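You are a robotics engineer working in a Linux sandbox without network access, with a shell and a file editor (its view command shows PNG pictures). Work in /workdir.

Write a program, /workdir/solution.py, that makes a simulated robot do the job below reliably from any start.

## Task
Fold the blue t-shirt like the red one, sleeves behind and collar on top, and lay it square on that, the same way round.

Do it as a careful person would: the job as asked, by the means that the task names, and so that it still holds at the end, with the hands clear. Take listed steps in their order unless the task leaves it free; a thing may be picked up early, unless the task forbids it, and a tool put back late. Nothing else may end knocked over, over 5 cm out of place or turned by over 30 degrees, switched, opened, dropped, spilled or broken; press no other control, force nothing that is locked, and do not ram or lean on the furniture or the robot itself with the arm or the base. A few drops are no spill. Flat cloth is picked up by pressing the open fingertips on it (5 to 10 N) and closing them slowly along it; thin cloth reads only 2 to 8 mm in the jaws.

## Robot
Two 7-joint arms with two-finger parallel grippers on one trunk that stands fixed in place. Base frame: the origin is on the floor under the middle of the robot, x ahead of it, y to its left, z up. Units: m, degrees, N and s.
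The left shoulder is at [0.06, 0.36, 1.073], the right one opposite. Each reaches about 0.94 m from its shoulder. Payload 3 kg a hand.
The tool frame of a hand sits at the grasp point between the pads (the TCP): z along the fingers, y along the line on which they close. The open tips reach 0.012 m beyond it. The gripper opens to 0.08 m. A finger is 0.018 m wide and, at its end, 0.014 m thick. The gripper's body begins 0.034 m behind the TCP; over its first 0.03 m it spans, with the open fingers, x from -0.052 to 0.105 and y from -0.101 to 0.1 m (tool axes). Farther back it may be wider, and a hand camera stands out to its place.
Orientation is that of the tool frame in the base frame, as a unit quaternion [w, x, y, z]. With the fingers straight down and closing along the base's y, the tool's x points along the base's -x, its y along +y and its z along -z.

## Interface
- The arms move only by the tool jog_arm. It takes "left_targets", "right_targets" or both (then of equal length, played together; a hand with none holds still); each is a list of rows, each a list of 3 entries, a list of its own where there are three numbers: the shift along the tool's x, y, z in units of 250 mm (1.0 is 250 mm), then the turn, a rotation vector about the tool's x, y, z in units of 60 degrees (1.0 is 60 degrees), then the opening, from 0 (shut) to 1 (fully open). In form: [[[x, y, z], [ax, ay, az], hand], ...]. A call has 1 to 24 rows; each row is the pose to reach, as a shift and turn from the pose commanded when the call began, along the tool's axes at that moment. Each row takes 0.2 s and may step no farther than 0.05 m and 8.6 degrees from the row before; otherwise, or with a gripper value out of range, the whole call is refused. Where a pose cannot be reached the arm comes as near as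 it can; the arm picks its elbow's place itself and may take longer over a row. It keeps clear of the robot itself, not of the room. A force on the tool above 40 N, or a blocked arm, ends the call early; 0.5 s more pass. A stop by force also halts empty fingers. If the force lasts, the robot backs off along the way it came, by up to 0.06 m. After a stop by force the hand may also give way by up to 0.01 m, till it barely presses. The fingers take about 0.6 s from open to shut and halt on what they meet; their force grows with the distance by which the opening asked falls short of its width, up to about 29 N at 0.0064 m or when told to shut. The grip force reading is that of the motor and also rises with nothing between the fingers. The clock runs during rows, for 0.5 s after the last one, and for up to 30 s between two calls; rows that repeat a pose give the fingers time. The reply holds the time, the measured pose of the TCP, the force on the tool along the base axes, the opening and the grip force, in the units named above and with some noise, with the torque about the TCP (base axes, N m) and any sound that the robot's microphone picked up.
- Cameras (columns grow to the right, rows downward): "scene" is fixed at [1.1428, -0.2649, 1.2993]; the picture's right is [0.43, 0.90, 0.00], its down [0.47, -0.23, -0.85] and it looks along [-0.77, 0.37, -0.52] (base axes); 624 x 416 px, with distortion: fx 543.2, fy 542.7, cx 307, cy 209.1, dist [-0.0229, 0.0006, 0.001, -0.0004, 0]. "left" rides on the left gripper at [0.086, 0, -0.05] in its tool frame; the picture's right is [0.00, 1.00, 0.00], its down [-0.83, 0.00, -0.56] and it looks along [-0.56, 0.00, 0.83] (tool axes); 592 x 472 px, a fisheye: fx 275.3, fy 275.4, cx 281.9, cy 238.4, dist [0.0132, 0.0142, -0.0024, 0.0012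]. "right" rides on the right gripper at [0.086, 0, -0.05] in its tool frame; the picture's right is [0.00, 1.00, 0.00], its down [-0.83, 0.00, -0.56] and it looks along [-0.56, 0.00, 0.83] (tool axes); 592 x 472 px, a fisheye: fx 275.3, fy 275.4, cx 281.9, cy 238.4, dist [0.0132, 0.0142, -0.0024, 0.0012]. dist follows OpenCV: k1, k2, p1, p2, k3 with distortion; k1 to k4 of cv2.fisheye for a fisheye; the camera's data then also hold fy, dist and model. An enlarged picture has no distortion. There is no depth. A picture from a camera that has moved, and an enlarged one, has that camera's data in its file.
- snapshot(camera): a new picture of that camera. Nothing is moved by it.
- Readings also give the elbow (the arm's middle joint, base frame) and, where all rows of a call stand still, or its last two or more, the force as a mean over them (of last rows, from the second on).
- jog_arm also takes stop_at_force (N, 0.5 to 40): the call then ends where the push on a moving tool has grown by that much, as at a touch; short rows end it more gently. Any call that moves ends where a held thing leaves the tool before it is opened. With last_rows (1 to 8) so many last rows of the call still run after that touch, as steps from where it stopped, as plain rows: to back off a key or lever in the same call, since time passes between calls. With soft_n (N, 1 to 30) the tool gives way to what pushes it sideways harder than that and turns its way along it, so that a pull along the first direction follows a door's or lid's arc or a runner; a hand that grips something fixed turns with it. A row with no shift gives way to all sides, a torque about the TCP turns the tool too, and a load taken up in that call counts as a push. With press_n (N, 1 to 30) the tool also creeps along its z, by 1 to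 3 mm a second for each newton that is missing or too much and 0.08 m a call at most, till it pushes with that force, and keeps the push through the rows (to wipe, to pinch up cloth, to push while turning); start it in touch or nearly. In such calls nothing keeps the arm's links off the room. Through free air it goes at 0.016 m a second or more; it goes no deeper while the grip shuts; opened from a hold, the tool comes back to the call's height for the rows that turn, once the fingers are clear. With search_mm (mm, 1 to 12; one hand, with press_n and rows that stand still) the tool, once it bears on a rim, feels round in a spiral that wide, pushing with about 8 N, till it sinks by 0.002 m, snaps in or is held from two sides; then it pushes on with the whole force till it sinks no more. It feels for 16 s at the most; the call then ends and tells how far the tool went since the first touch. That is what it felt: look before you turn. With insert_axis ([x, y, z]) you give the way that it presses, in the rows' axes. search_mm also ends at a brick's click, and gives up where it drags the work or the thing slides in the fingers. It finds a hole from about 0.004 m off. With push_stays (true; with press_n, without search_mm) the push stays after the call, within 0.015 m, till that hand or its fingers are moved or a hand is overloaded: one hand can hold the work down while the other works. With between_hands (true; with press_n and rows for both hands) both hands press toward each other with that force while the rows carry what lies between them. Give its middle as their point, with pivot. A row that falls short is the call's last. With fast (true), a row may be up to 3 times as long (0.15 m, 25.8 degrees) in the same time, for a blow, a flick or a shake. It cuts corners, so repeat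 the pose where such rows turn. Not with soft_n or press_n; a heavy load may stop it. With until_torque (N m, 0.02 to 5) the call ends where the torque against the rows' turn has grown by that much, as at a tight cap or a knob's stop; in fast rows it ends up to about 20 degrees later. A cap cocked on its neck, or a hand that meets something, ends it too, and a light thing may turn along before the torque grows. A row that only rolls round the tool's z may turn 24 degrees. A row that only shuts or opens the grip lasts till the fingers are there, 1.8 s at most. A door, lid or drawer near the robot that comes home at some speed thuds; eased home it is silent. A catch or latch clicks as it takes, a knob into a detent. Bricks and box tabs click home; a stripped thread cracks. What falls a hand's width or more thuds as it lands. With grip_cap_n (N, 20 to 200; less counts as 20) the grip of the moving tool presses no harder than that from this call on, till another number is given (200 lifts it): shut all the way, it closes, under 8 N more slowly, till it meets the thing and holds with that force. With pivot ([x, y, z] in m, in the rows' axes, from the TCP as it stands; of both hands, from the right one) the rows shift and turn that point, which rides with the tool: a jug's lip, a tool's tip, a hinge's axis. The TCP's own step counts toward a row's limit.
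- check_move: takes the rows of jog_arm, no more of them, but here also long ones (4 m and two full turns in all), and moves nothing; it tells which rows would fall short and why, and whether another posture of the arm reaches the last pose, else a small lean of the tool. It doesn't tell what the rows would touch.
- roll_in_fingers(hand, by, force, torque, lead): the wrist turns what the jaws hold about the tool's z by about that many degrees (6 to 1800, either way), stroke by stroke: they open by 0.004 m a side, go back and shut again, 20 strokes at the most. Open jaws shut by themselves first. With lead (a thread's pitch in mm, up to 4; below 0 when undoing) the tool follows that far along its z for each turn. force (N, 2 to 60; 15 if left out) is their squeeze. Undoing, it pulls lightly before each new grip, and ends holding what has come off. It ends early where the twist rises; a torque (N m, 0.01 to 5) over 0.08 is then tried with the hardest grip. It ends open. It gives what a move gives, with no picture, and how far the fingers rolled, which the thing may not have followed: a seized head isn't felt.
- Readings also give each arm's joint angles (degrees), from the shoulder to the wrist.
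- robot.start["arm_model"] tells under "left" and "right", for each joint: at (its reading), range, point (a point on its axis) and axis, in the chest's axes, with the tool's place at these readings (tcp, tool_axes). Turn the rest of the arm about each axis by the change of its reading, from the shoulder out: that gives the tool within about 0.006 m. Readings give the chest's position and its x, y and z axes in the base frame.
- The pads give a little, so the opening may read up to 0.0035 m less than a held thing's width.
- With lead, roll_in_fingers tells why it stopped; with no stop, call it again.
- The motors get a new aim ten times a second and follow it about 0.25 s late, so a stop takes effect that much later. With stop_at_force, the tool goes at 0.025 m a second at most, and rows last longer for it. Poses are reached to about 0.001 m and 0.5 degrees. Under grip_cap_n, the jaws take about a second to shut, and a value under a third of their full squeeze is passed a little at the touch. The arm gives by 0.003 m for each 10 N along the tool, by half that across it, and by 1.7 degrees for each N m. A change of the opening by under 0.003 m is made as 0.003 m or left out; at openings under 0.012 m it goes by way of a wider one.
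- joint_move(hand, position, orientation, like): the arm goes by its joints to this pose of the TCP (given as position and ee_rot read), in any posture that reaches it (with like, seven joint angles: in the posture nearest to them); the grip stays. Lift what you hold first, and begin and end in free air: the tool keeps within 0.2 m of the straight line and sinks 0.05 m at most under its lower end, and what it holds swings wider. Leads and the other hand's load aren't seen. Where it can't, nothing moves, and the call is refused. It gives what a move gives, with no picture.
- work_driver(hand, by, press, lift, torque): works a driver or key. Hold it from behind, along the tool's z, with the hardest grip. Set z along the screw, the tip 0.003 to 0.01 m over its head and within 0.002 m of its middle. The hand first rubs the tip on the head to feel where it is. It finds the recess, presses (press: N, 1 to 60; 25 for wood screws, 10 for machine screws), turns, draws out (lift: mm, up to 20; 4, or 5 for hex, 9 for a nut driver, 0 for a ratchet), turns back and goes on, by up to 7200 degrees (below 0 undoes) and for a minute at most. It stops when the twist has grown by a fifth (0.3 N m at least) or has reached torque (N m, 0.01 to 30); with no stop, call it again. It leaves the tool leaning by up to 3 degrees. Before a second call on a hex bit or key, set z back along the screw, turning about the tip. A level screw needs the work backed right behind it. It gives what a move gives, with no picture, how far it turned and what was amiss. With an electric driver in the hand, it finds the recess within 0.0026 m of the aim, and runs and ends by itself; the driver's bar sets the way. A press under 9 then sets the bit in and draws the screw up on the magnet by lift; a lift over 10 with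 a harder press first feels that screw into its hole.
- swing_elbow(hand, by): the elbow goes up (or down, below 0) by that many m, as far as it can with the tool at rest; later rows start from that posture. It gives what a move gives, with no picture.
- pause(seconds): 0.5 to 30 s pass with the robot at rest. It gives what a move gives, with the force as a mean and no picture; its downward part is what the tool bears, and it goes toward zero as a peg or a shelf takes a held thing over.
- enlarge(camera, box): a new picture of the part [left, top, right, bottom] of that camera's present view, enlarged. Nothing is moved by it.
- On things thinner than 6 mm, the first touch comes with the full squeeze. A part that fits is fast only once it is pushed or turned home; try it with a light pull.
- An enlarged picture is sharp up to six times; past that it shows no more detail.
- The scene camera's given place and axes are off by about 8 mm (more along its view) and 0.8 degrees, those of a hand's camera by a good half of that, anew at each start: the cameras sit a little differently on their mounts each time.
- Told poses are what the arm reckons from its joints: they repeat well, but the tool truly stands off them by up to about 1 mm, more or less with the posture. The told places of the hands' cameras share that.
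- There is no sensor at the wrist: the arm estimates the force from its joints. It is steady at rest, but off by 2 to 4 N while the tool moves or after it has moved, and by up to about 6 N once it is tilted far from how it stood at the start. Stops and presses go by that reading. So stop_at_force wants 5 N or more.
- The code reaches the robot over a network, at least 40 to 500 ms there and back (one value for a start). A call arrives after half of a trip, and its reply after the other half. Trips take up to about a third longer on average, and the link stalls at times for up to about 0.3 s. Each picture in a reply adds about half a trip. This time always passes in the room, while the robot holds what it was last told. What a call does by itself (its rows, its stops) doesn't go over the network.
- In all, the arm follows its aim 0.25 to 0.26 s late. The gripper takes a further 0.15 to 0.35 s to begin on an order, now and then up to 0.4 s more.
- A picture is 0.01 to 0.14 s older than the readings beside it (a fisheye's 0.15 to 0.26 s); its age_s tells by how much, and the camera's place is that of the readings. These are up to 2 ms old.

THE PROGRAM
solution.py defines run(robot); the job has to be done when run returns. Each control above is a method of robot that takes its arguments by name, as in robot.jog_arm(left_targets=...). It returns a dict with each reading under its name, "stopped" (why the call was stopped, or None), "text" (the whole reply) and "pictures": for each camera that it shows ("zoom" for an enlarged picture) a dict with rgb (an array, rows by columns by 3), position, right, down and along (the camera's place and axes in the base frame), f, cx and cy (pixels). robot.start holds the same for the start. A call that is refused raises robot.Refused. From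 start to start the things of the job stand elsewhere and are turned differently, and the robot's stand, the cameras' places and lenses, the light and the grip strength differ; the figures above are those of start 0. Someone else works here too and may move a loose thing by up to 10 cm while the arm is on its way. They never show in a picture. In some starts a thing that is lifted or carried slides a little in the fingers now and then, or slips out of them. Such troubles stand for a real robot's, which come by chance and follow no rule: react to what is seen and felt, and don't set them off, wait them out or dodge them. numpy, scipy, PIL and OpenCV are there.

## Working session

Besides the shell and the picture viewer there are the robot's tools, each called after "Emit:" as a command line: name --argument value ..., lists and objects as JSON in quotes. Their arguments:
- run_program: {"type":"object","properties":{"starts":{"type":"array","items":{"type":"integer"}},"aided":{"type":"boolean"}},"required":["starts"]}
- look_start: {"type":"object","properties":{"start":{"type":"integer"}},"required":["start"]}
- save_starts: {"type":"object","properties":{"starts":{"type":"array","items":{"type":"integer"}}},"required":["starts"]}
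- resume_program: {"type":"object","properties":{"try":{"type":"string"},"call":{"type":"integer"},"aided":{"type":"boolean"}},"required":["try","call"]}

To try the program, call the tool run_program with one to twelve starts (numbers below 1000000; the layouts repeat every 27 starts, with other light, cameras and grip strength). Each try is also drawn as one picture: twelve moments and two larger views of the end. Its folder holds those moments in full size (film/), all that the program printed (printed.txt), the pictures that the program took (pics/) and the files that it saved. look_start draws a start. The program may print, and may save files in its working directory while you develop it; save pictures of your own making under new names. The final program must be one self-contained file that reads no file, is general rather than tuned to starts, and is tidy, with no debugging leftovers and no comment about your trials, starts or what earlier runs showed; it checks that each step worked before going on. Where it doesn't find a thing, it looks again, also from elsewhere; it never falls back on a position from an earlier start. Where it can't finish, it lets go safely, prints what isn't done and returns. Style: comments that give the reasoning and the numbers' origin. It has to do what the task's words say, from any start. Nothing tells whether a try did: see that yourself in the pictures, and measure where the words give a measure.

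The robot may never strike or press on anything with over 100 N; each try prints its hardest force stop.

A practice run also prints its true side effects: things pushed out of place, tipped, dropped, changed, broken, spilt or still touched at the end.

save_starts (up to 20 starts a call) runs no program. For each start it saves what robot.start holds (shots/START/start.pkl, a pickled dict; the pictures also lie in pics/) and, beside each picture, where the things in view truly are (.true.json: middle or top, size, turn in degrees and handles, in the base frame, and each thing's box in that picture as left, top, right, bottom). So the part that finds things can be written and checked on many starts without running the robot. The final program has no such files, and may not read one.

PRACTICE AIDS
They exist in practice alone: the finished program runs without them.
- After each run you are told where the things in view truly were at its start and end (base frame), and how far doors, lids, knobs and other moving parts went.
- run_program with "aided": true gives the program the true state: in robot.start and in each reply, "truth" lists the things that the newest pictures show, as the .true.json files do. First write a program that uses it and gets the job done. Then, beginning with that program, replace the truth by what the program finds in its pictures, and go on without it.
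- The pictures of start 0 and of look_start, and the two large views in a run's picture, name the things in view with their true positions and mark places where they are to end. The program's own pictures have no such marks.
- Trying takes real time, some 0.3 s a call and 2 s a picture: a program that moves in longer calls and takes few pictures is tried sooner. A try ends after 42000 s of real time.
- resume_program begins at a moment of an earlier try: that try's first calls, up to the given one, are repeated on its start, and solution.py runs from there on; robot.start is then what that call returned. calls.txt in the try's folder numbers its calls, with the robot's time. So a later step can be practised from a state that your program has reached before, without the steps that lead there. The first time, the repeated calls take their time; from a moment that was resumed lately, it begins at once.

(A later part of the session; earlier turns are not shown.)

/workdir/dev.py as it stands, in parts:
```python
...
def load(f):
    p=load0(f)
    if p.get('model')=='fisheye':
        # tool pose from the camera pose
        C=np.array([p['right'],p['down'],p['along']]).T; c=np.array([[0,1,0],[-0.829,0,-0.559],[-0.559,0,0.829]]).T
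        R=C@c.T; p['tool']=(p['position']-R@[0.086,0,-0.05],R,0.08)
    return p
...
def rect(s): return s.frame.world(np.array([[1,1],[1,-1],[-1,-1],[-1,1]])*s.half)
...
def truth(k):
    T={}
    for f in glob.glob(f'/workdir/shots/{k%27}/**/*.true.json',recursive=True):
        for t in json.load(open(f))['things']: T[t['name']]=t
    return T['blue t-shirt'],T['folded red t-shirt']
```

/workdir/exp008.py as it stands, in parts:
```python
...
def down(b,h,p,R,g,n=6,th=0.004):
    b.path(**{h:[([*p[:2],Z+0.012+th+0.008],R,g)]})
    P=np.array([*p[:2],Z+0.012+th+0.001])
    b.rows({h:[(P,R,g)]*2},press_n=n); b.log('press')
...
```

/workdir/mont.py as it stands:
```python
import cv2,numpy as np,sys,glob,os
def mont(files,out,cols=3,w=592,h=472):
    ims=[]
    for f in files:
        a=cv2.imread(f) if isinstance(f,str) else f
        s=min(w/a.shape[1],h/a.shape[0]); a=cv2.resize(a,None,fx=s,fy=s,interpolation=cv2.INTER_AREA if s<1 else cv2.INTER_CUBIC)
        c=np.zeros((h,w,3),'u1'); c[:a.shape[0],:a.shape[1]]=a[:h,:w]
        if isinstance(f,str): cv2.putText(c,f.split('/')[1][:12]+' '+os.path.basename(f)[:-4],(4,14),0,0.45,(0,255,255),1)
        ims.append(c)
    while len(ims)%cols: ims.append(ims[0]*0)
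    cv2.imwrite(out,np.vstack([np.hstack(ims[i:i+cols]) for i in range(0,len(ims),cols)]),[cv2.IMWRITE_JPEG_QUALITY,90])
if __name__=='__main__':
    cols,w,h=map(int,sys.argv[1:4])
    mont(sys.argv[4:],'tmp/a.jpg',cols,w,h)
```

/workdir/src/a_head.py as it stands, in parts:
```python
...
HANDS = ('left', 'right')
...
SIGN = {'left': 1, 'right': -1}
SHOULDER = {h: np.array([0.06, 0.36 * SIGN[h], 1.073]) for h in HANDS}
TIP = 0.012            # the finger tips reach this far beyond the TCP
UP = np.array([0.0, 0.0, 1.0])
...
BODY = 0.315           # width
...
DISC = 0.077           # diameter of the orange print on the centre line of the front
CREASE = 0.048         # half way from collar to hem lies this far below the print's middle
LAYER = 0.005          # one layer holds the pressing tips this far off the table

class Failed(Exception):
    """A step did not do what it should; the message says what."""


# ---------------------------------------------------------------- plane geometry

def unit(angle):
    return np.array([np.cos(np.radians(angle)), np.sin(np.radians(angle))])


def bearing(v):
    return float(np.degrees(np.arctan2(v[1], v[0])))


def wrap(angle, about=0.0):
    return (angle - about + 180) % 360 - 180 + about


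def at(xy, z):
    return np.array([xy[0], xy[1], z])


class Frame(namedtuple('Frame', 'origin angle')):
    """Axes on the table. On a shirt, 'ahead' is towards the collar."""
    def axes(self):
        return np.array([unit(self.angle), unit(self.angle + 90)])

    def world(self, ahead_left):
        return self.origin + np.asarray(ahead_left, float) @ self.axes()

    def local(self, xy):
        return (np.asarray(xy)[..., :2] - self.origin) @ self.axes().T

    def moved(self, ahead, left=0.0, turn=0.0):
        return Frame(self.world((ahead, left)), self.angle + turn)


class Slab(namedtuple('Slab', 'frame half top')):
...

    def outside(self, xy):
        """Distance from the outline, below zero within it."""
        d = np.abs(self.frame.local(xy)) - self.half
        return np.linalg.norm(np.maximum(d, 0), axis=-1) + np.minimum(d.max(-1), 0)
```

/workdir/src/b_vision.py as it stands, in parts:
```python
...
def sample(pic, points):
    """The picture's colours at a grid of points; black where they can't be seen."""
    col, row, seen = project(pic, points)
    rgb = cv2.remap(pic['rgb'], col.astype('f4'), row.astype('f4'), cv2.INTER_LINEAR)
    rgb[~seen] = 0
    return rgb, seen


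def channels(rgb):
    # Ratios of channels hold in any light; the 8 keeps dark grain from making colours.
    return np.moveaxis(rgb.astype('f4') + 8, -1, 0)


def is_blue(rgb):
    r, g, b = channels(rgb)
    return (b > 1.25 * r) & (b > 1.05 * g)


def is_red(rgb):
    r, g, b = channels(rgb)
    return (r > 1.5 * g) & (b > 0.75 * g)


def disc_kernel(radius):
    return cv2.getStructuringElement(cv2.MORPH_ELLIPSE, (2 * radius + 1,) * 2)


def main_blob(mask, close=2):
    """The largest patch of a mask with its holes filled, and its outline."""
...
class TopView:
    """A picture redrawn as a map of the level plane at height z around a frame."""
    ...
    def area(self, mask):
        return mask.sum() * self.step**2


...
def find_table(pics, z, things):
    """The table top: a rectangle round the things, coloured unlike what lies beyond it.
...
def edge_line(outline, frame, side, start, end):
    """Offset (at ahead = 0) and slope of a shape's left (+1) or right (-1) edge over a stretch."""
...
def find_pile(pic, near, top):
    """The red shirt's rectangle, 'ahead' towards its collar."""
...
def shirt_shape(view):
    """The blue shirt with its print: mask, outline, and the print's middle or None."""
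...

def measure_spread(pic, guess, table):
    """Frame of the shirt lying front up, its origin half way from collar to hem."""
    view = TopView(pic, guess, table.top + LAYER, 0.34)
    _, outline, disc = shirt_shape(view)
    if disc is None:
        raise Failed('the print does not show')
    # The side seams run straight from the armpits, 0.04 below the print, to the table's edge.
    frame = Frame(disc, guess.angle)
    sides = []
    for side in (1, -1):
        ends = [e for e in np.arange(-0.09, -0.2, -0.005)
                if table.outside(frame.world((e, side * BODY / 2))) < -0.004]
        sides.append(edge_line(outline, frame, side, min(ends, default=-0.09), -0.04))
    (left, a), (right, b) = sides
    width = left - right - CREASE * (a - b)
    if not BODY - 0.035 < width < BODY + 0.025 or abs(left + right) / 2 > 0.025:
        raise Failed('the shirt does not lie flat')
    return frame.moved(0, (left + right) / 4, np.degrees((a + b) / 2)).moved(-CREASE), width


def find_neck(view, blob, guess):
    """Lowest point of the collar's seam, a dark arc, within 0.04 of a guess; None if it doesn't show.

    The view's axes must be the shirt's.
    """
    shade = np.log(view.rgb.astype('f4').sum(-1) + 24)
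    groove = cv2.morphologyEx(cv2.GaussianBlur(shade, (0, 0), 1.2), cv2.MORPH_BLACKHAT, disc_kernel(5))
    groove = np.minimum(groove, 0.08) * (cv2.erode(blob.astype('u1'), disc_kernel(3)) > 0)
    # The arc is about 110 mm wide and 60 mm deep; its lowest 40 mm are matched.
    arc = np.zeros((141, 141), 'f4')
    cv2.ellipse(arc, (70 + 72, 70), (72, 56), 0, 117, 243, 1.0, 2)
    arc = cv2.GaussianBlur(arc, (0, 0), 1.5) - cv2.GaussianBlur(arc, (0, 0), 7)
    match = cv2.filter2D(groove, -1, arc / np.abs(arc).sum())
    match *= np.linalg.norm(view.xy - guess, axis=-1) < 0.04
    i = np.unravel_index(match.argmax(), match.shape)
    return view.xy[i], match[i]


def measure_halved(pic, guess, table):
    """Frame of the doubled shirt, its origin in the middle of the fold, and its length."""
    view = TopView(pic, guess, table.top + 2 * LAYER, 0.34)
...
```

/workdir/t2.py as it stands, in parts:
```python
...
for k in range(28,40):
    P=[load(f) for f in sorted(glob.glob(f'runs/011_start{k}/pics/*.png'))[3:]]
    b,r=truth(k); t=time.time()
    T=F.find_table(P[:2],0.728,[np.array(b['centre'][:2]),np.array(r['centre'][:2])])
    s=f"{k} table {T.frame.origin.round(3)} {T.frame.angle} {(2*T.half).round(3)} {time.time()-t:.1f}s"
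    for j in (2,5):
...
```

View /workdir/tmp/a.jpg

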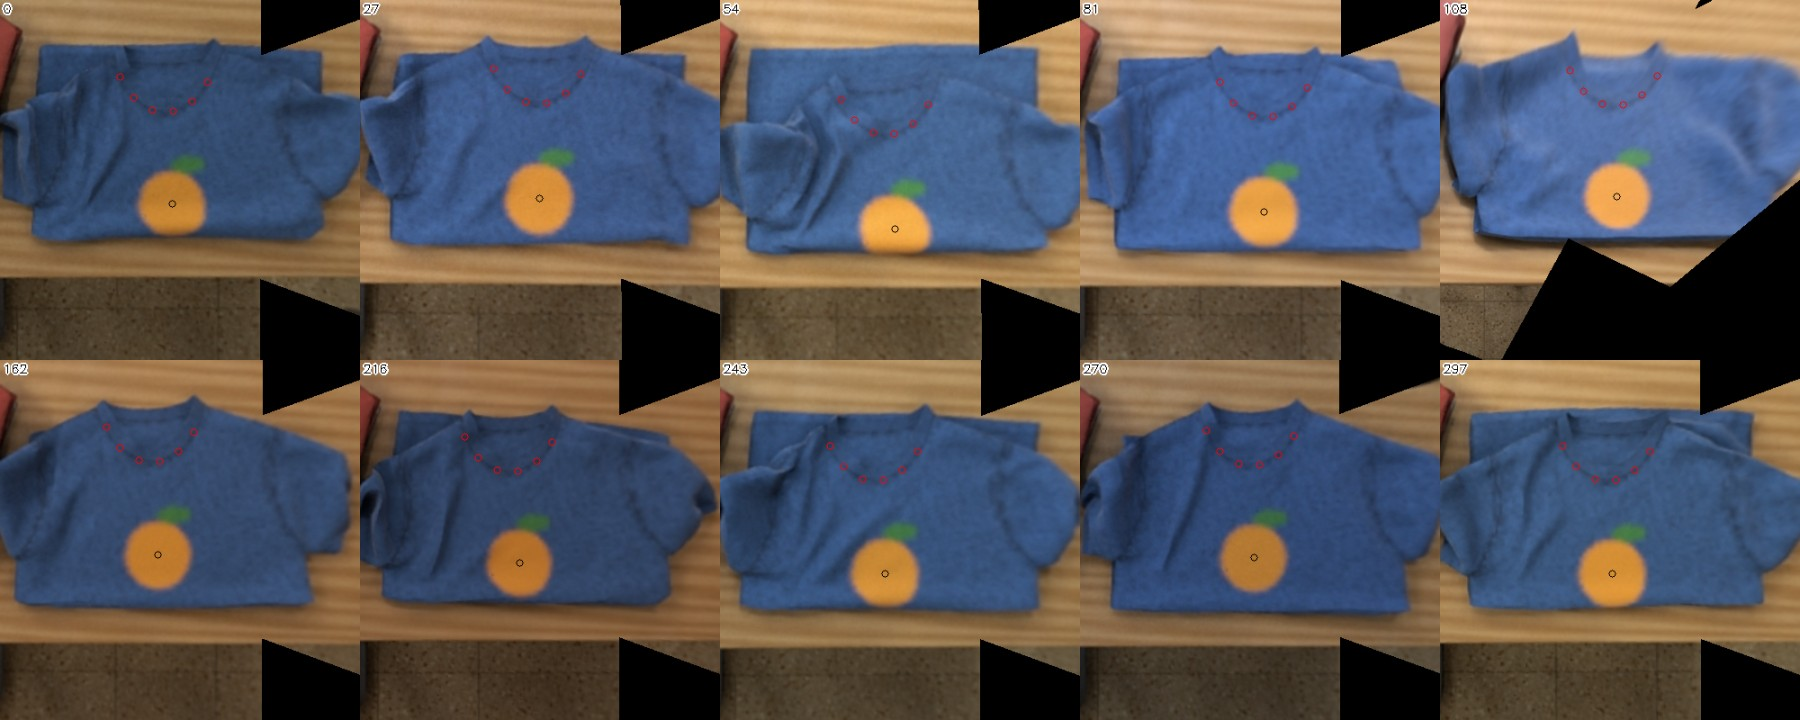

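View /workdir/tmp/b.jpg

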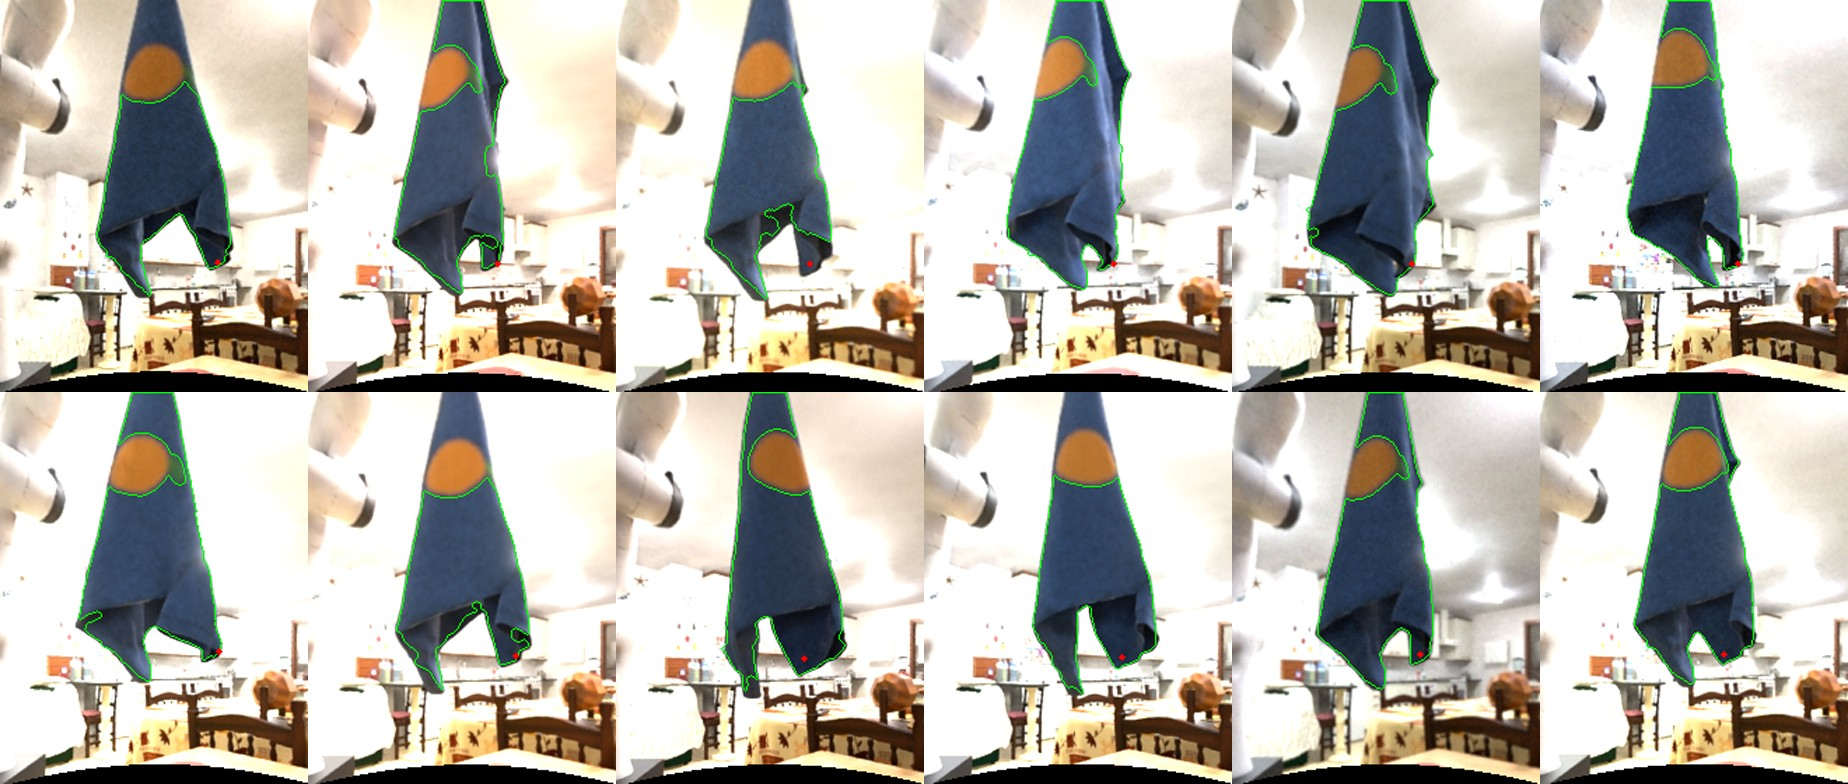

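```bash
cd /workdir && python3 - <<'E'
s=open('src/b_vision.py').read()
a=s.index('def measure_spread')
s=s[:a]+'''def measure_spread(pic, guess, table):
    """Frame of the shirt lying front up, its origin half way from collar to hem, and its outline."""
    view = TopView(pic, guess, table.top + LAYER, 0.34)
    _, outline, disc = shirt_shape(view)
    if disc is None:
        raise FaceDown('the front of the shirt does not show')
    # The side seams run straight from the armpits, just below the print, to the table's edge.
    frame = Frame(disc, guess.angle)
    sides = []
    for side in (1, -1):
        ends = [e for e in np.arange(-0.09, -0.16, -0.005)
                if table.outside(frame.world((e, side * BODY / 2))) < 0]
        sides.append(edge_line(outline, frame, side, min(ends, default=-0.09), -0.03))
    (left, a), (right, b) = sides
    width = left - right - CREASE * (a - b)
    if abs(width - BODY) > 0.03 or abs(left + right) / 2 > 0.025 or abs(a - b) > 0.25:
        raise Failed('the spread shirt does not lie flat')
    return frame.moved(0, (left + right) / 4, np.degrees((a + b) / 2)).moved(-CREASE), outline


def find_neck(view, blob, guess):
    """Lowest point of the collar's seam, a dark arc, within 0.05 of a guess.

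    The view must have the shirt's axes and a step of 1 mm.
    """
    shade = cv2.GaussianBlur(np.log(view.rgb.astype('f4').sum(-1) + 24), (0, 0), 1.2)
    groove = np.minimum(cv2.morphologyEx(shade, cv2.MORPH_BLACKHAT, disc_kernel(5)), 0.08)
    groove *= cv2.erode(blob.astype('u1'), disc_kernel(3))
    arc = np.zeros((141, 141), 'f4')          # the lowest 40 mm of the seam, which is 100 mm wide there
    cv2.ellipse(arc, (70 + 72, 70), (72, 56), 0, 117, 243, 1.0, 2)
    arc = cv2.GaussianBlur(arc, (0, 0), 1.5) - cv2.GaussianBlur(arc, (0, 0), 7)
    match = cv2.filter2D(groove, -1, arc / np.abs(arc).sum())
    match *= np.linalg.norm(view.xy - guess, axis=-1) < 0.05
    if match.max() < 0.009:                   # the seam gives about 0.02
        raise Failed('the collar does not show')
    return view.xy[np.unravel_index(match.argmax(), match.shape)]


def measure_halved(pic, guess, table):
    """Frame of the doubled shirt, its origin in the middle of the fold, its length and outline."""
    view = TopView(pic, guess, table.top + 2 * LAYER, 0.36)
    blob, outline, disc = shirt_shape(view)
    if disc is None:
        raise Failed('the front of the doubled shirt does not show')
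    back, slope = edge_line(outline, Frame(disc, guess.angle + 90), 1, -0.13, 0.13)
    frame = Frame(disc, guess.angle).moved(-back, 0, np.degrees(slope))
    neck = frame.local(find_neck(view, blob, frame.world((back + NECK, 0))))
    rim = frame.local(outline)
    length = rim[np.abs(rim[:, 1]) < 0.1, 0].max()
    widths = [edge_line(outline, frame, side, 0.02, 0.14)[0] for side in (1, -1)]
    print(f'doubled: {length:.3f} long, fold {back:.3f} below the print, collar at {neck.round(3)}')
    if abs(back - CREASE) > 0.016 or length > 0.25 or abs(neck[1]) > 0.022 or np.abs(widths).min() < 0.125:
        raise Failed('the doubled shirt is askew')
    # The top half's centre line runs through print and collar; go half way from the fold's normal to it.
    return frame.moved(0, 0, np.degrees(neck[1] / NECK) / 2), length, outline


def measure_parcel(pic, pile):
    """How far the parcel is from neat: the worst of its faults, as a share of what the task allows."""
    view = TopView(pic, pile.frame, pile.top + 0.02, 0.3)
    blob, outline, _ = shirt_shape(view)
    neck = pile.frame.local(find_neck(view, blob, pile.frame.world((pile.half[0] - 0.07, 0))))
    rim = pile.frame.local(outline)
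    low, high = rim.min(0), rim.max(0)
    edges = np.r_[low + pile.half, high - pile.half]
    size = high - low - 2 * pile.half
    # Whatever reaches beyond the straight run of a side or of the fold sticks out.
    out = []
    for turn, axis in ((0, 0), (180, 0), (90, 1)):
        frame = pile.frame.moved(0, 0, turn)
        offset, slope = edge_line(outline, frame, 1, 0.03 - pile.half[axis], pile.half[axis] - 0.03)
        p = frame.local(outline)
        out.append((p[:, 1] - offset - slope * p[:, 0]).max())
    filled = view.area(blob) / np.prod(high - low)
    off_centre = neck[1] - (low[1] + high[1]) / 2
    print(f'parcel: edges off by {edges.round(3)}, size by {size.round(3)}, collar by {off_centre:.3f},'
          f' sticks out by {max(out):.3f}, fills {filled:.2f} of its rectangle')
    return max(np.abs(np.r_[edges, size, off_centre]).max() / 0.025, max(out) / 0.015, (1 - filled) / 0.22)


def lies_as_before(pic, outline, z, spot, radius):
    """Whether the shirt around a spot still has the outline that was measured."""
    view = TopView(pic, Frame(spot, 0), z, radius, 0.002)
    cells = np.round((outline - view.xy[0, 0]) / view.step).astype('i4')
    was = cv2.fillPoly(np.zeros(view.seen.shape, 'u1'), [cells], 1)
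    now = is_blue(view.rgb)
    gone = view.seen & ~now & (cv2.erode(was, disc_kernel(6)) > 0)
    come = now & (cv2.dilate(was, disc_kernel(6)) == 0)
    # The print isn't blue: allow for its area where the view is large enough to hold it.
    allowed = 0.04 * view.area(view.seen)
    return view.area(come) < allowed and view.area(gone) < allowed + 1.3 * DISC**2 * (radius > 0.1)


def track_pile(pics, pile):
    """The pile's place from pictures in which the hanging shirt hides part of it."""
    def fit(turn):
        views = [TopView(p, pile.frame.moved(0, 0, turn), pile.top - 0.015, 0.3, 0.003) for p in pics]
        # Red counts for the pile and bright table against it; cloth and shade tell nothing.
        score = sum(is_red(v.rgb) * 1.0 - (v.seen & ~is_red(v.rgb) & (v.rgb[..., 0] > 1.1 * v.rgb[..., 2]))
                    for v in views)
        box = tuple(int(n) | 1 for n in 2 * pile.half / 0.003)
        sums = cv2.blur(score.astype('f4'), box)
        i = np.unravel_index(sums.argmax(), sums.shape)
        return sums[i], turn, views[0].xy[i], sums[len(sums) // 2, len(sums) // 2]
    best, turn, centre, _ = max((fit(t) for t in range(-24, 25, 2)), key=lambda f: f[0])
    if np.linalg.norm(centre - pile.frame.origin) < 0.018 or fit(0)[3] > 0.85 * best or best < 0.3:
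        return pile
    print('the pile has been moved')
    return pile._replace(frame=Frame(centre, pile.frame.angle + turn))


def lowest_tips(pic, hook):
    """The tips along the lower edge of a shirt that hangs from a point.

    They are given on the upright plane through that point which faces the camera.
    """
    across = at(unit(bearing(hook - pic['position']) + 90), 0)
    lateral, drop = np.arange(-0.2, 0.2, 0.002), np.arange(0.08, 0.6, 0.002)
    rgb, seen = sample(pic, hook + lateral[None, :, None] * across - drop[:, None, None] * UP)
    r, g, b = channels(rgb)
    # Against the light the inner folds are nearly black; dark wood behind them is reddish.
    blob, _ = main_blob(seen & (b < 200) & (((b > 1.15 * r) & (b > g)) | ((b > 0.85 * r) & (r < 45))))
    depth = np.where(blob, drop[:, None], 0).max(0)
    peaks, _ = find_peaks(gaussian_filter(depth, 0.7), height=0.2, prominence=0.008)
    tips = []
    for i in peaks:
        near = (np.abs(lateral - lateral[i]) < 0.02) & (depth > depth[i] - 0.005)
        tips.append(hook + lateral[near].mean() * across - depth[near].max() * UP)
    return tips


def hanging_tips(pics, hook):
    """The tips that two pictures from different sides agree on, in space, lowest first."""
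    eyes = [p['position'] for p in pics]
    found = []
    for a in lowest_tips(pics[0], hook):
        for b in lowest_tips(pics[1], hook):
            rays = np.array([a - eyes[0], eyes[1] - b]).T
            s, t = np.linalg.lstsq(rays, eyes[1] - eyes[0], rcond=None)[0]
            p, q = eyes[0] + s * (a - eyes[0]), eyes[1] + t * (b - eyes[1])
            if np.linalg.norm(p - q) < 0.013 and np.linalg.norm((p - hook)[:2]) < 0.14:
                found.append((p + q) / 2)
    return sorted(found, key=lambda tip: tip[2])

'''
open('src/b_vision.py','w').write(s)
s=open('src/a_head.py').read()
s=s.replace('''LAYER = 0.005 ''','''NECK = 0.104           # the collar's seam dips to this far above the print's middle
LAYER = 0.005 ''').replace('''the message says what."""
''','''the message says what."""


class FaceDown(Failed):
    """The spread shirt shows its back."""
''').replace('''    def outside(self, xy):
        """Distance from the outline, below zero within it."""
        d = np.abs(self.frame.local(xy)) - self.half
        return np.linalg.norm(np.maximum(d, 0), axis=-1) + np.minimum(d.max(-1), 0)''','''    def outside(self, xy, corner=0.0):
        """Distance from the outline (its corners rounded by a radius), below zero within it."""
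        d = np.abs(self.frame.local(xy)) - self.half + corner
        return np.linalg.norm(np.maximum(d, 0), axis=-1) + np.minimum(d.max(-1), 0) - corner''')
open('src/a_head.py','w').write(s)
E
cat > src/c_arms.py <<'E'

# ---------------------------------------------------------------- the arms

# A hand points down, its camera looking towards 'yaw'. 'lean' swings the finger tips towards
# that heading, about the line on which the jaws close; 'roll' swings them to its left.
Pose = namedtuple('Pose', 'p yaw lean roll grip')
DOWN = np.diag([-1.0, 1.0, -1.0])
CAMERA = np.array([0.086, 0.0, -0.05])
# Finger tips and the lower corners of the gripper's body and camera, in the tool's axes.
HULL = np.array([[x, s * y, z] for s in (1, -1) for x, y, z in
                 ((0, 0.03, TIP), (-0.035, 0.1, -0.036), (0.035, 0.1, -0.036), (0.105, 0.03, -0.034))])
LONGEST, SHORTEST = 0.695, 0.30        # shoulder to wrist: the elbow's range, with a little to spare
WRIST_RANGE = 150                      # the last joint turns 166 degrees either way


def orient(yaw, lean=0.0, roll=0.0):
    angles = np.stack(np.broadcast_arrays(yaw, roll, -np.asarray(lean)), -1)
    return Rotation.from_euler('ZXY', angles, degrees=True).as_matrix() @ DOWN


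def easy_yaw(hand, p):
    """The heading at which the last joint stands in the middle of its range."""
    return bearing(p[:2] - SHOULDER[hand][:2]) - 45 * SIGN[hand]


def arm_shape(hand, p, fingers):
    """The arm's stretch, and centres of balls that cover it, for directions of the fingers."""
    last = p - 0.207 * fingers                # lengths from robot.start['arm_model']
    out = last - SHOULDER[hand]
    out = out - (out * fingers).sum(-1, keepdims=True) * fingers
    wrist = last - 0.088 * out / np.linalg.norm(out, axis=-1, keepdims=True)
    back = SHOULDER[hand] + 0.25 * UP - wrist          # the elbow is carried high
    back /= np.linalg.norm(back, axis=-1, keepdims=True)
    balls = [p - 0.08 * fingers, last, wrist, wrist + 0.12 * back, wrist + 0.26 * back,
             np.broadcast_to(SHOULDER[hand], wrist.shape)]
    return np.linalg.norm(wrist - SHOULDER[hand], axis=-1), np.stack(balls, -2)


BALL_RADII = np.array([0.057, 0.058, 0.06, 0.08, 0.07, 0.11])


def strain(hand, p, yaw, stretch):
    """Cost of a posture: nothing in comfort, 2 and more for a pose that won't be reached."""
    twist = np.abs(wrap(yaw - easy_yaw(hand, p)))
    return (200 * np.maximum(stretch - LONGEST, 0) + 50 * np.maximum(SHORTEST - stretch, 0)
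            + np.maximum(twist - WRIST_RANGE + 10, 0) / 6)


class Arms:
    """Moves in the base frame, each made as one call so that cloth is carried smoothly."""

    def __init__(self, robot):
        self.robot, self.reply = robot, robot.start
        self.grip = {h: min(1.0, self.width(h) / 0.08) for h in HANDS}

    def position(self, hand):
        return np.array(self.reply[hand + '_position'])

    def rotation(self, hand):
        w, x, y, z = self.reply[hand + '_ee_rot']
        return Rotation.from_quat([x, y, z, w]).as_matrix()

    def width(self, hand):
        return self.reply[hand + '_width']

    def pose(self, hand):
        yaw, roll, pitch = Rotation.from_matrix(self.rotation(hand) @ DOWN).as_euler('ZXY', degrees=True)
        return Pose(self.position(hand), yaw, -pitch, roll, self.grip[hand])

    def picture(self, camera):
        self.reply = self.robot.snapshot(camera=camera)
        pic = dict(self.reply['pictures'][camera])
        if camera in HANDS:
            pic['tool'] = self.position(camera), self.rotation(camera), self.width(camera)
        return pic

    def pause(self, seconds):
        self.reply = self.robot.pause(seconds=seconds)

    def play(self, rows, **options):
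        """One jog_arm call; rows holds for each hand a list of (position, rotation, grip)."""
        for hand, path in rows.items():
            p0, rot0 = self.position(hand), self.rotation(hand)
            options[hand + '_targets'] = [
                [((p - p0) @ rot0 / 0.25).tolist(),
                 (Rotation.from_matrix(rot0.T @ rot).as_rotvec(degrees=True) / 60).tolist(), float(grip)]
                for p, rot, grip in path]
            self.grip[hand] = path[-1][2]
        try:
            self.reply = self.robot.jog_arm(**options)
        except self.robot.Refused as refusal:
            raise Failed(f'a move was refused: {refusal}')

    def stay(self, grips, **options):
        """Rows that keep the pose and work the jaws: a list of openings for each hand."""
        self.play({h: [(self.position(h), self.rotation(h), g) for g in gs] for h, gs in grips.items()},
                  **options)

    def move(self, stations, step=0.045, turn=7.0, ease=False, slack=0.02):
        """Go through stations ({hand: Pose}; the same hands in each) at about a step a row."""
        hands = list(stations[0])
        tracks = {}
        for h in hands:
            poses = [self.pose(h)] + [s[h] for s in stations]
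            # Headings are taken within the wrist's range, so that it never turns the wrong way round.
            tracks[h] = np.array([[*q.p, wrap(q.yaw, easy_yaw(h, q.p)), q.lean, q.roll, q.grip] for q in poses])
        legs = np.max([np.linalg.norm(np.diff(t[:, k:k + 3], axis=0), axis=1) / size
                       for t in tracks.values() for k, size in ((0, step), (3, turn))], 0)
        marks = np.r_[0, np.cumsum(legs + 1e-3)]
        ramp = 6 if ease else 1
        pace = np.convolve(np.ones(min(int(np.ceil(marks[-1])), 25 - ramp)), np.ones(ramp))
        times = np.cumsum(pace) / pace.sum() * marks[-1]
        rows, fast = {}, False
        for h, track in tracks.items():
            t = np.array([np.interp(np.r_[0, times], marks, column) for column in track.T]).T
            rots = orient(t[:, 3], t[:, 4], t[:, 5])
            turns = Rotation.from_matrix(rots[:-1].transpose(0, 2, 1) @ rots[1:]).magnitude()
            fast |= np.linalg.norm(np.diff(t[:, :3], axis=0), axis=1).max() > 0.049 or turns.max() > 0.148
            grips = track[np.clip(np.searchsorted(marks, times - 1e-9), 1, len(marks) - 1), 6]
            rows[h] = list(zip(t[1:, :3], rots[1:], grips))
        self.play(rows, **({'fast': True} if fast else {}))
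        for h in hands:
            p, rot, _ = rows[h][-1]
            miss = np.linalg.norm(self.position(h) - p)
            miss += 0.1 * Rotation.from_matrix(rot.T @ self.rotation(h)).magnitude()
            if miss > slack:
                raise Failed(f'the {h} hand fell short by {miss:.3f} ({self.reply["stopped"]})')

E
cat > src/d_plan.py <<'E'

# ---------------------------------------------------------------- planning

# A stroke lays held cloth down. Its rows: how far the hands are from their last place, along the way
# in which the cloth is to lie; the TCP's height; how far the finger tips are tilted that way.
# Spreading: the hem hangs beyond the table's edge and the body is drawn up over it, or else the
# hem is set down first and the rest is drawn out of it.
SPREAD_OVER_EDGE = [(-0.25, 0.40, 0), (-0.26, 0.18, 0), (-0.24, 0.14, 0), (-0.13, 0.09, 15), (0, 0.07, 25),
                    (0, 0.047, 25)]
SPREAD_ON_TOP = [(-0.28, 0.40, 0), (-0.28, 0.24, 0), (-0.25, 0.20, 0), (-0.13, 0.10, 15), (0, 0.07, 25),
                 (0, 0.047, 25)]
# Halving: collar and hem hang 0.22 below the hands, touch down together, and the hands go back by as much.
HALVE = [(0.24, 0.29, 30), (0.235, 0.222, 30), (0.075, 0.087, 25), (0, 0.027, 25)]
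# Stacking: the far sleeve touches down, the hands lay the far side out to the pile's far edge, then
# turn back over it. Going a little past that edge makes up for the cloth that the bend takes up.
STACK = [(0.038, 0.37, 0), (0.038, 0.335, 0), (0.128, 0.25, 0), (0.188, 0.19, 0), (0.158, 0.155, 10),
         (0.068, 0.075, 30), (0, 0.024, 30)]
HALF_HOLD = 0.137      # for halving, the hands are this far from the centre line: 0.02 within the seams
SIDE_HOLD = 0.094      # for stacking, this far: half the pile's width
END_HOLDS = 0.018, 0.183   # and this far from the fold: both ends of that line, which reaches 0.205
FEASIBLE = 3.0         # the cost above which a pose is taken to be out of reach

LEANS, TILTS = (a.ravel() for a in np.meshgrid([-28, -21, -14, -7, 0, 5, 10, 14], np.arange(-50, 51, 5)))
WRISTS = {h: orient(0, LEANS, SIGN[h] * TILTS) for h in HANDS}


class Planner:
    """Chooses where on the table each stage is done, and the hands' poses for it."""

    def __init__(self, table, pile):
        self.table, self.pile = table, pile

    def postures(self, hand, p, yaw, lean, tilt, pinch):
        """The 25 cheapest ways for a hand to be at p: costs, poses and balls."""
        pick = np.flatnonzero(TILTS == 0) if pinch else np.arange(len(TILTS))    # both tips must press
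        rots = Rotation.from_euler('z', yaw, degrees=True).as_matrix() @ WRISTS[hand][pick]
        hull = p + (HULL[np.arange(len(HULL)) % 4 > 0] if pinch else HULL) @ rots.transpose(0, 2, 1)
        ground = np.where(self.pile.outside(hull) < 0.01, self.pile.top, self.table.top)
        lift = np.maximum(ground + 0.002 - hull[..., 2], 0).max(1)
        places = p + lift[:, None] * UP * (not pinch)
        stretch, balls = arm_shape(hand, places, rots[:, :, 2])
        cost = (np.hypot(LEANS[pick] - lean, TILTS[pick] - tilt) / 80 + lift / (0.002 if pinch else 0.06)
                + strain(hand, p, yaw, stretch))
        best = np.argsort(cost)[:25]
        poses = [Pose(places[i], yaw, LEANS[pick[i]], SIGN[hand] * TILTS[pick[i]], 0.0) for i in best]
        return cost[best], poses, balls[best]

    def pair(self, ends, z, tilt=0.0, pinch=False):
        """Cost and poses for the hands at two points (left, right), facing each other.

        So turned, their jaws close across the line between them and their cameras are outside.
        """
        yaw, span = bearing(ends[0] - ends[1]), np.linalg.norm(ends[0] - ends[1])
        lean = 10 if span < 0.2 else 0        # leaning apart gives the wrists room
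        (cl, pl, bl), (cr, pr, br) = (self.postures(h, at(end, z), yaw + 90 + 90 * SIGN[h], lean, tilt, pinch)
                                      for h, end in zip(HANDS, ends))
        gaps = np.linalg.norm(bl[:, None, :, None] - br[None, :, None], axis=-1) - BALL_RADII - BALL_RADII[:, None]
        cost = cl[:, None] + cr + 60 * np.maximum(0.04 - gaps.min((2, 3)), 0)
        i, j = np.unravel_index(cost.argmin(), cost.shape)
        return cost[i, j], {'left': pl[i], 'right': pr[j]}

    def stroke(self, rows, ends, way, floor):
        """Worst cost and stations of a stroke that ends with the hands at two points."""
        sense = np.sign(way @ unit(bearing(ends[0] - ends[1]) - 90))
        pairs = [self.pair(ends + offset * way, floor + height, sense * tilt) for offset, height, tilt in rows]
        costs = [cost for cost, _ in pairs]
        return (max(costs) + costs[-1]) / 2, [station for _, station in pairs]

    def carry(self, start, goal, z):
        """Stations that take a held line from two points to two others, level and at its length."""
        angles = [wrap(bearing(e[0] - e[1]), 90) for e in (start, goal)]
        span = np.linalg.norm(goal[0] - goal[1])
        stations = []
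        for f in np.linspace(0, 1, 3 + int(abs(angles[1] - angles[0]) / 25))[:-1]:
            half = unit(angles[0] + f * (angles[1] - angles[0])) * span / 2
            stations.append(self.pair((1 - f) * start.mean(0) + f * goal.mean(0) + [half, -half], z)[1])
        return stations

    def spreading(self, frame, span):
        over_edge = (self.table.outside(frame.world([(-0.235, 0.16), (-0.235, -0.16)])) > 0).all()
        return self.stroke(SPREAD_OVER_EDGE if over_edge else SPREAD_ON_TOP,
                           frame.world([(0, span / 2), (0, -span / 2)]), unit(frame.angle), self.table.top)

    def halving(self, frame):
        ends = frame.world([(0.005, HALF_HOLD + 0.002), (0.005, -HALF_HOLD - 0.002)])
        return self.stroke(HALVE, ends, unit(frame.angle), self.table.top)

    def pinching(self, ends, layers=1):
        return self.pair(ends, self.table.top + TIP + layers * LAYER, pinch=True)

    def stacking(self, side, order, length=0.229):
        # The held edge bulges 6 mm beyond the hands; the fold at the end swells by as much.
        along = np.array(END_HOLDS)[::order] + [0.0015 * order, -0.0015 * order][::-1] - length / 2 + 0.004
        ends = self.pile.frame.world([(a, side * (SIDE_HOLD - 0.006)) for a in along])
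        return self.stroke(STACK, ends, -side * unit(self.pile.frame.angle + 90), self.pile.top)

    def stacking_costs(self):
        """For each choice of the held side (+1: the shirt's left in its frame) and of the hands' order."""
        return {(side, order): self.stacking(side, order)[0] for side in (1, -1) for order in (1, -1)}

    def side_hold(self, frame, stacking_costs):
        """The cheapest way to take the doubled shirt and stack it: cost, side, order, the two points."""
        ways = []
        for (side, order), cost in stacking_costs.items():
            if cost < min(stacking_costs.values()) + 1.5:
                ends = frame.world([(a, side * SIDE_HOLD) for a in END_HOLDS[::order]])
                ways.append((cost + self.pinching(ends, 2)[0], side, order, ends))
        return min(ways, key=lambda way: way[0])

    def search(self, rough, exact):
        """The best frame on the table: all are weighed roughly, the most promising exactly."""
        grid = [np.arange(-h, h, 0.015) for h in self.table.half]
        origins = self.table.frame.world(np.stack(np.meshgrid(*grid), -1).reshape(-1, 2))
        angles = [a for a in wrap(self.table.frame.angle + np.arange(0, 360, 7.5)) if abs(a) < 95]
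        costs = np.array([rough(lambda points, a=a: origins[:, None] + Frame(0, a).world(points)) for a in angles])
        lying, reaching = costs[:, 0], costs[:, 1]
        found = []
        for n in np.argsort(lying + reaching, axis=None)[:400]:
            i, j = np.unravel_index(n, lying.shape)
            frame = Frame(origins[j], angles[i])
            found.append((lying[i, j] + exact(frame), frame))
        return min(found, key=lambda f: f[0])

    def hindrance(self, points, off_table, on_pile):
        """Cost of cloth at these points, by the metre that it lies off the table or too near the pile."""
        return (off_table * np.maximum(self.table.outside(points, corner=0.08) + 0.015, 0).max(1)
                + on_pile * np.maximum(0.02 - self.pile.outside(points), 0).max(1))

    def far_off(self, ends, easy):
        """Rough cost of the hands' (left, right) distance from their shoulders."""
        reach = np.linalg.norm(ends - [SHOULDER[h][:2] for h in HANDS], axis=-1)
        return (8 * np.maximum(reach - easy, 0) + 8 * np.maximum(0.38 - reach, 0)).sum(1)

    def in_the_room(self, points):
        """Cost of hands that leave the table, except towards the robot: other furniture may be there."""
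        out = self.table.outside(points)
        away = self.table.outside(1.1 * points) > out
        return (30 * np.maximum(out - 0.02, 0) * away + 30 * np.maximum(0.27 - points[..., 0], 0)).max(1)

    def place_to_spread(self):
        """Where the line between the sleeves' tips is to come down."""
        def rough(world):
            over = self.table.outside(world([(-0.235, 0.16), (-0.235, -0.16)]))
            lying = (self.hindrance(world(patch(-0.15, 0, 0.16)), 60, 60)
                     + self.hindrance(world(patch(-0.06, 0.01, 0.235)), 5, 10)
                     + self.hindrance(world(patch(-0.3, -0.15, 0.16)), 0, 10)
                     + 0.5 * (over.min(1) < 0) + 3 * np.ptp(np.maximum(over, -0.08), axis=1)
                     + 10 * np.maximum(over.max(1) - 0.05, 0)
                     + self.in_the_room(world(patch(-0.27, 0, 0.22))))
            return lying, (self.far_off(world([(0, 0.22), (0, -0.22)]), 0.8)
                           + self.far_off(world([(-0.27, 0.22), (-0.27, -0.22)]), 0.8)
                           + 2 * self.far_off(world([(-0.1, HALF_HOLD), (-0.1, -HALF_HOLD)]), 0.76))

        def exact(frame):
            # The shirt comes to rest within about 0.02 of its place, and must be in reach there.
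            return self.spreading(frame, 0.445)[0] + max(
                self.pinching(frame.world([(-0.09, s + HALF_HOLD), (-0.09, s - HALF_HOLD)]))[0]
                for s in (0.012, -0.012))
        return self.search(rough, exact)

    def place_to_halve(self):
        """Where the middle of the fold is to come down."""
        stacking_costs = self.stacking_costs()

        def rough(world):
            lying = (self.hindrance(world(patch(0, 0.23, 0.16)), 60, 60)
                     + self.hindrance(world(patch(0.04, 0.25, 0.21)), 10, 40))
            holds = [self.far_off(world([(a, side * SIDE_HOLD) for a in END_HOLDS[::order]]), 0.73) + cost
                     for (side, order), cost in stacking_costs.items()]
            return lying, self.far_off(world([(0.24, HALF_HOLD), (0.24, -HALF_HOLD)]), 0.8) + np.min(holds, 0)

        def exact(frame):
            return (self.halving(frame)[0] + self.side_hold(frame.moved(0.01), stacking_costs)[0]
                    + abs(wrap(frame.angle - self.pile.frame.angle)) / 300)
        return self.search(rough, exact)


def patch(back, front, half_width):
    """Points on the outline of a stretch of the shirt, no more than 0.06 apart."""
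    return [(a, y) for a in np.linspace(back, front, 5) for y in np.linspace(-half_width, half_width, 9)
            if a in (back, front) or abs(y) == half_width]

E
cat > t4.py <<'E'
from dev import *
import time
ims=[]
if not os.path.exists('tmp/scenes.pkl'):
    S={}
    for k in range(28,40):
        P=[load(f) for f in sorted(glob.glob(f'runs/011_start{k}/pics/*.png'))[3:]]
        b,r=truth(k)
        T=F.find_table(P[:2],0.728,[np.array(b['centre'][:2]),np.array(r['centre'][:2])]); T=T._replace(half=T.half-0.005)
        S[k]=(T,F.find_pile(P[2],np.array(r['centre']),0.772))
    pickle.dump(S,open('tmp/scenes.pkl','wb'))
S=pickle.load(open('tmp/scenes.pkl','rb'))
def draw(k,T,pl,f1,f2,e):
    a=np.full((400,400,3),255,'u1'); px=lambda p:np.round(np.c_[200-p[:,1]*250,(1.3-p[:,0])*250]).astype('i4')
    L=lambda p,c:cv2.polylines(a,[px(np.array(p))],True,c,1,16)
    L(rect(T),(0,100,160));L(rect(pl),(0,0,255)); L(pl.frame.world([[0,0],[0.11,0]]),(0,0,255)); L([[0.2,0.5],[0.2,-0.5]],(0,0,0))
    L(f1.world([[0,0.24],[0,-0.24],[-0.07,-0.16],[-0.32,-0.16],[-0.32,0.16],[-0.07,0.16]]),(255,0,0))
    L(f2.world([[0,0.16],[0,-0.16],[0.15,-0.2],[0.23,0],[0.15,0.2]]),(0,160,0)); L(e,(0,0,0)); cv2.circle(a,tuple(int(x) for x in px(e)[0]),4,(0,0,0))
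    for h in F.HANDS: cv2.circle(a,tuple(int(x) for x in px(F.SHOULDER[h][None])[0]),195,(200,200,200))
    cv2.putText(a,str(k%27),(5,20),0,0.6,0); return a
for k,(T,pl) in S.items():
    t=time.time(); P=F.Planner(T,pl)
    c1,f1=P.place_to_spread(); c2,f2=P.place_to_halve(); sc=P.stacking_costs(); c,side,order,e=P.side_hold(f2,sc)
    print(k%27,f'spread {c1:.2f} {f1.origin.round(2)} {f1.angle:.0f} stroke {P.spreading(f1,0.445)[0]:.2f} | halve {c2:.2f} {f2.origin.round(2)} {f2.angle:.0f} stroke {P.halving(f2)[0]:.2f} pinch {P.pinching(e,2)[0]:.2f} {side} {order} | stack',np.round(list(sc.values()),1),f'{time.time()-t:.1f}s')
    ims.append(draw(k,T,pl,f1,f2,e))
mont.mont(ims,'tmp/a.jpg',4 if len(ims)<13 else 6,400 if len(ims)<13 else 320,400 if len(ims)<13 else 320)
E
python3 t4.py
```

```text
1 spread 0.00 [ 0.68 -0.02] 45 stroke 0.00 | halve 0.51 [ 0.57 -0.12] 38 stroke 0.00 pinch 0.00 1 -1 | stack [4.6 0.5 4.8 0. ] 6.6s
2 spread 0.00 [ 0.72 -0.11] 46 stroke 0.00 | halve 0.13 [ 0.58 -0.19] 38 stroke 0.00 pinch 0.00 1 -1 | stack [4.9 0.1 4.7 0. ] 6.6s
3 spread 0.00 [ 0.69 -0.11] 44 stroke 0.00 | halve 0.28 [ 0.56 -0.18] 36 stroke 0.00 pinch 0.00 1 -1 | stack [4.6 0.3 4.6 0.1] 6.6s
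4 spread 0.00 [ 0.7  -0.04] 45 stroke 0.00 | halve 0.60 [ 0.55 -0.14] 45 stroke 0.00 pinch 0.00 1 -1 | stack [5.  0.5 6.6 0.1] 6.5s
5 spread 1.14 [ 0.57 -0.41] -6 stroke 0.12 | halve 3.13 [ 0.3  -0.47] 1 stroke 0.32 pinch 2.52 1 1 | stack [0.2 0.9 1.3 0.9] 6.8s
6 spread 0.05 [ 0.73 -0.17] 44 stroke 0.00 | halve 0.38 [ 0.63 -0.25] 44 stroke 0.03 pinch 0.00 1 -1 | stack [1.4 0.2 3.4 0. ] 6.6s
7 spread 0.00 [0.78 0.02] 0 stroke 0.00 | halve 27.81 [0.59 0.04] 0 stroke 0.00 pinch 4.20 -1 -1 | stack [55.3 40.1 41.8 23.6] 6.4s
8 spread 0.09 [ 0.71 -0.  ] 45 stroke 0.00 | halve 0.85 [ 0.61 -0.07] 30 stroke 0.03 pinch 0.00 1 -1 | stack [2.2 0.8 3.7 0.2] 6.5s
9 spread 0.00 [ 0.69 -0.07] 45 stroke 0.00 | halve 0.58 [ 0.55 -0.17] 52 stroke 0.00 pinch 0.00 1 -1 | stack [5.5 0.6 6.8 0.1] 6.5s
10 spread 0.00 [0.69 0.05] 46 stroke 0.00 | halve 0.32 [ 0.55 -0.07] 46 stroke 0.00 pinch 0.21 -1 -1 | stack [8.9 0.4 5.2 0.1] 6.6s
11 spread 0.06 [ 0.73 -0.07] 45 stroke 0.06 | halve 0.38 [ 0.58 -0.18] 45 stroke 0.00 pinch 0.00 1 -1 | stack [5.4 0.3 6.2 0. ] 6.6s
12 spread 1.13 [ 0.83 -0.12] 22 stroke 0.19 | halve 0.97 [ 0.65 -0.24] 45 stroke 0.08 pinch 0.06 1 -1 | stack [3.8 0.  7.1 0.1] 6.6s
```

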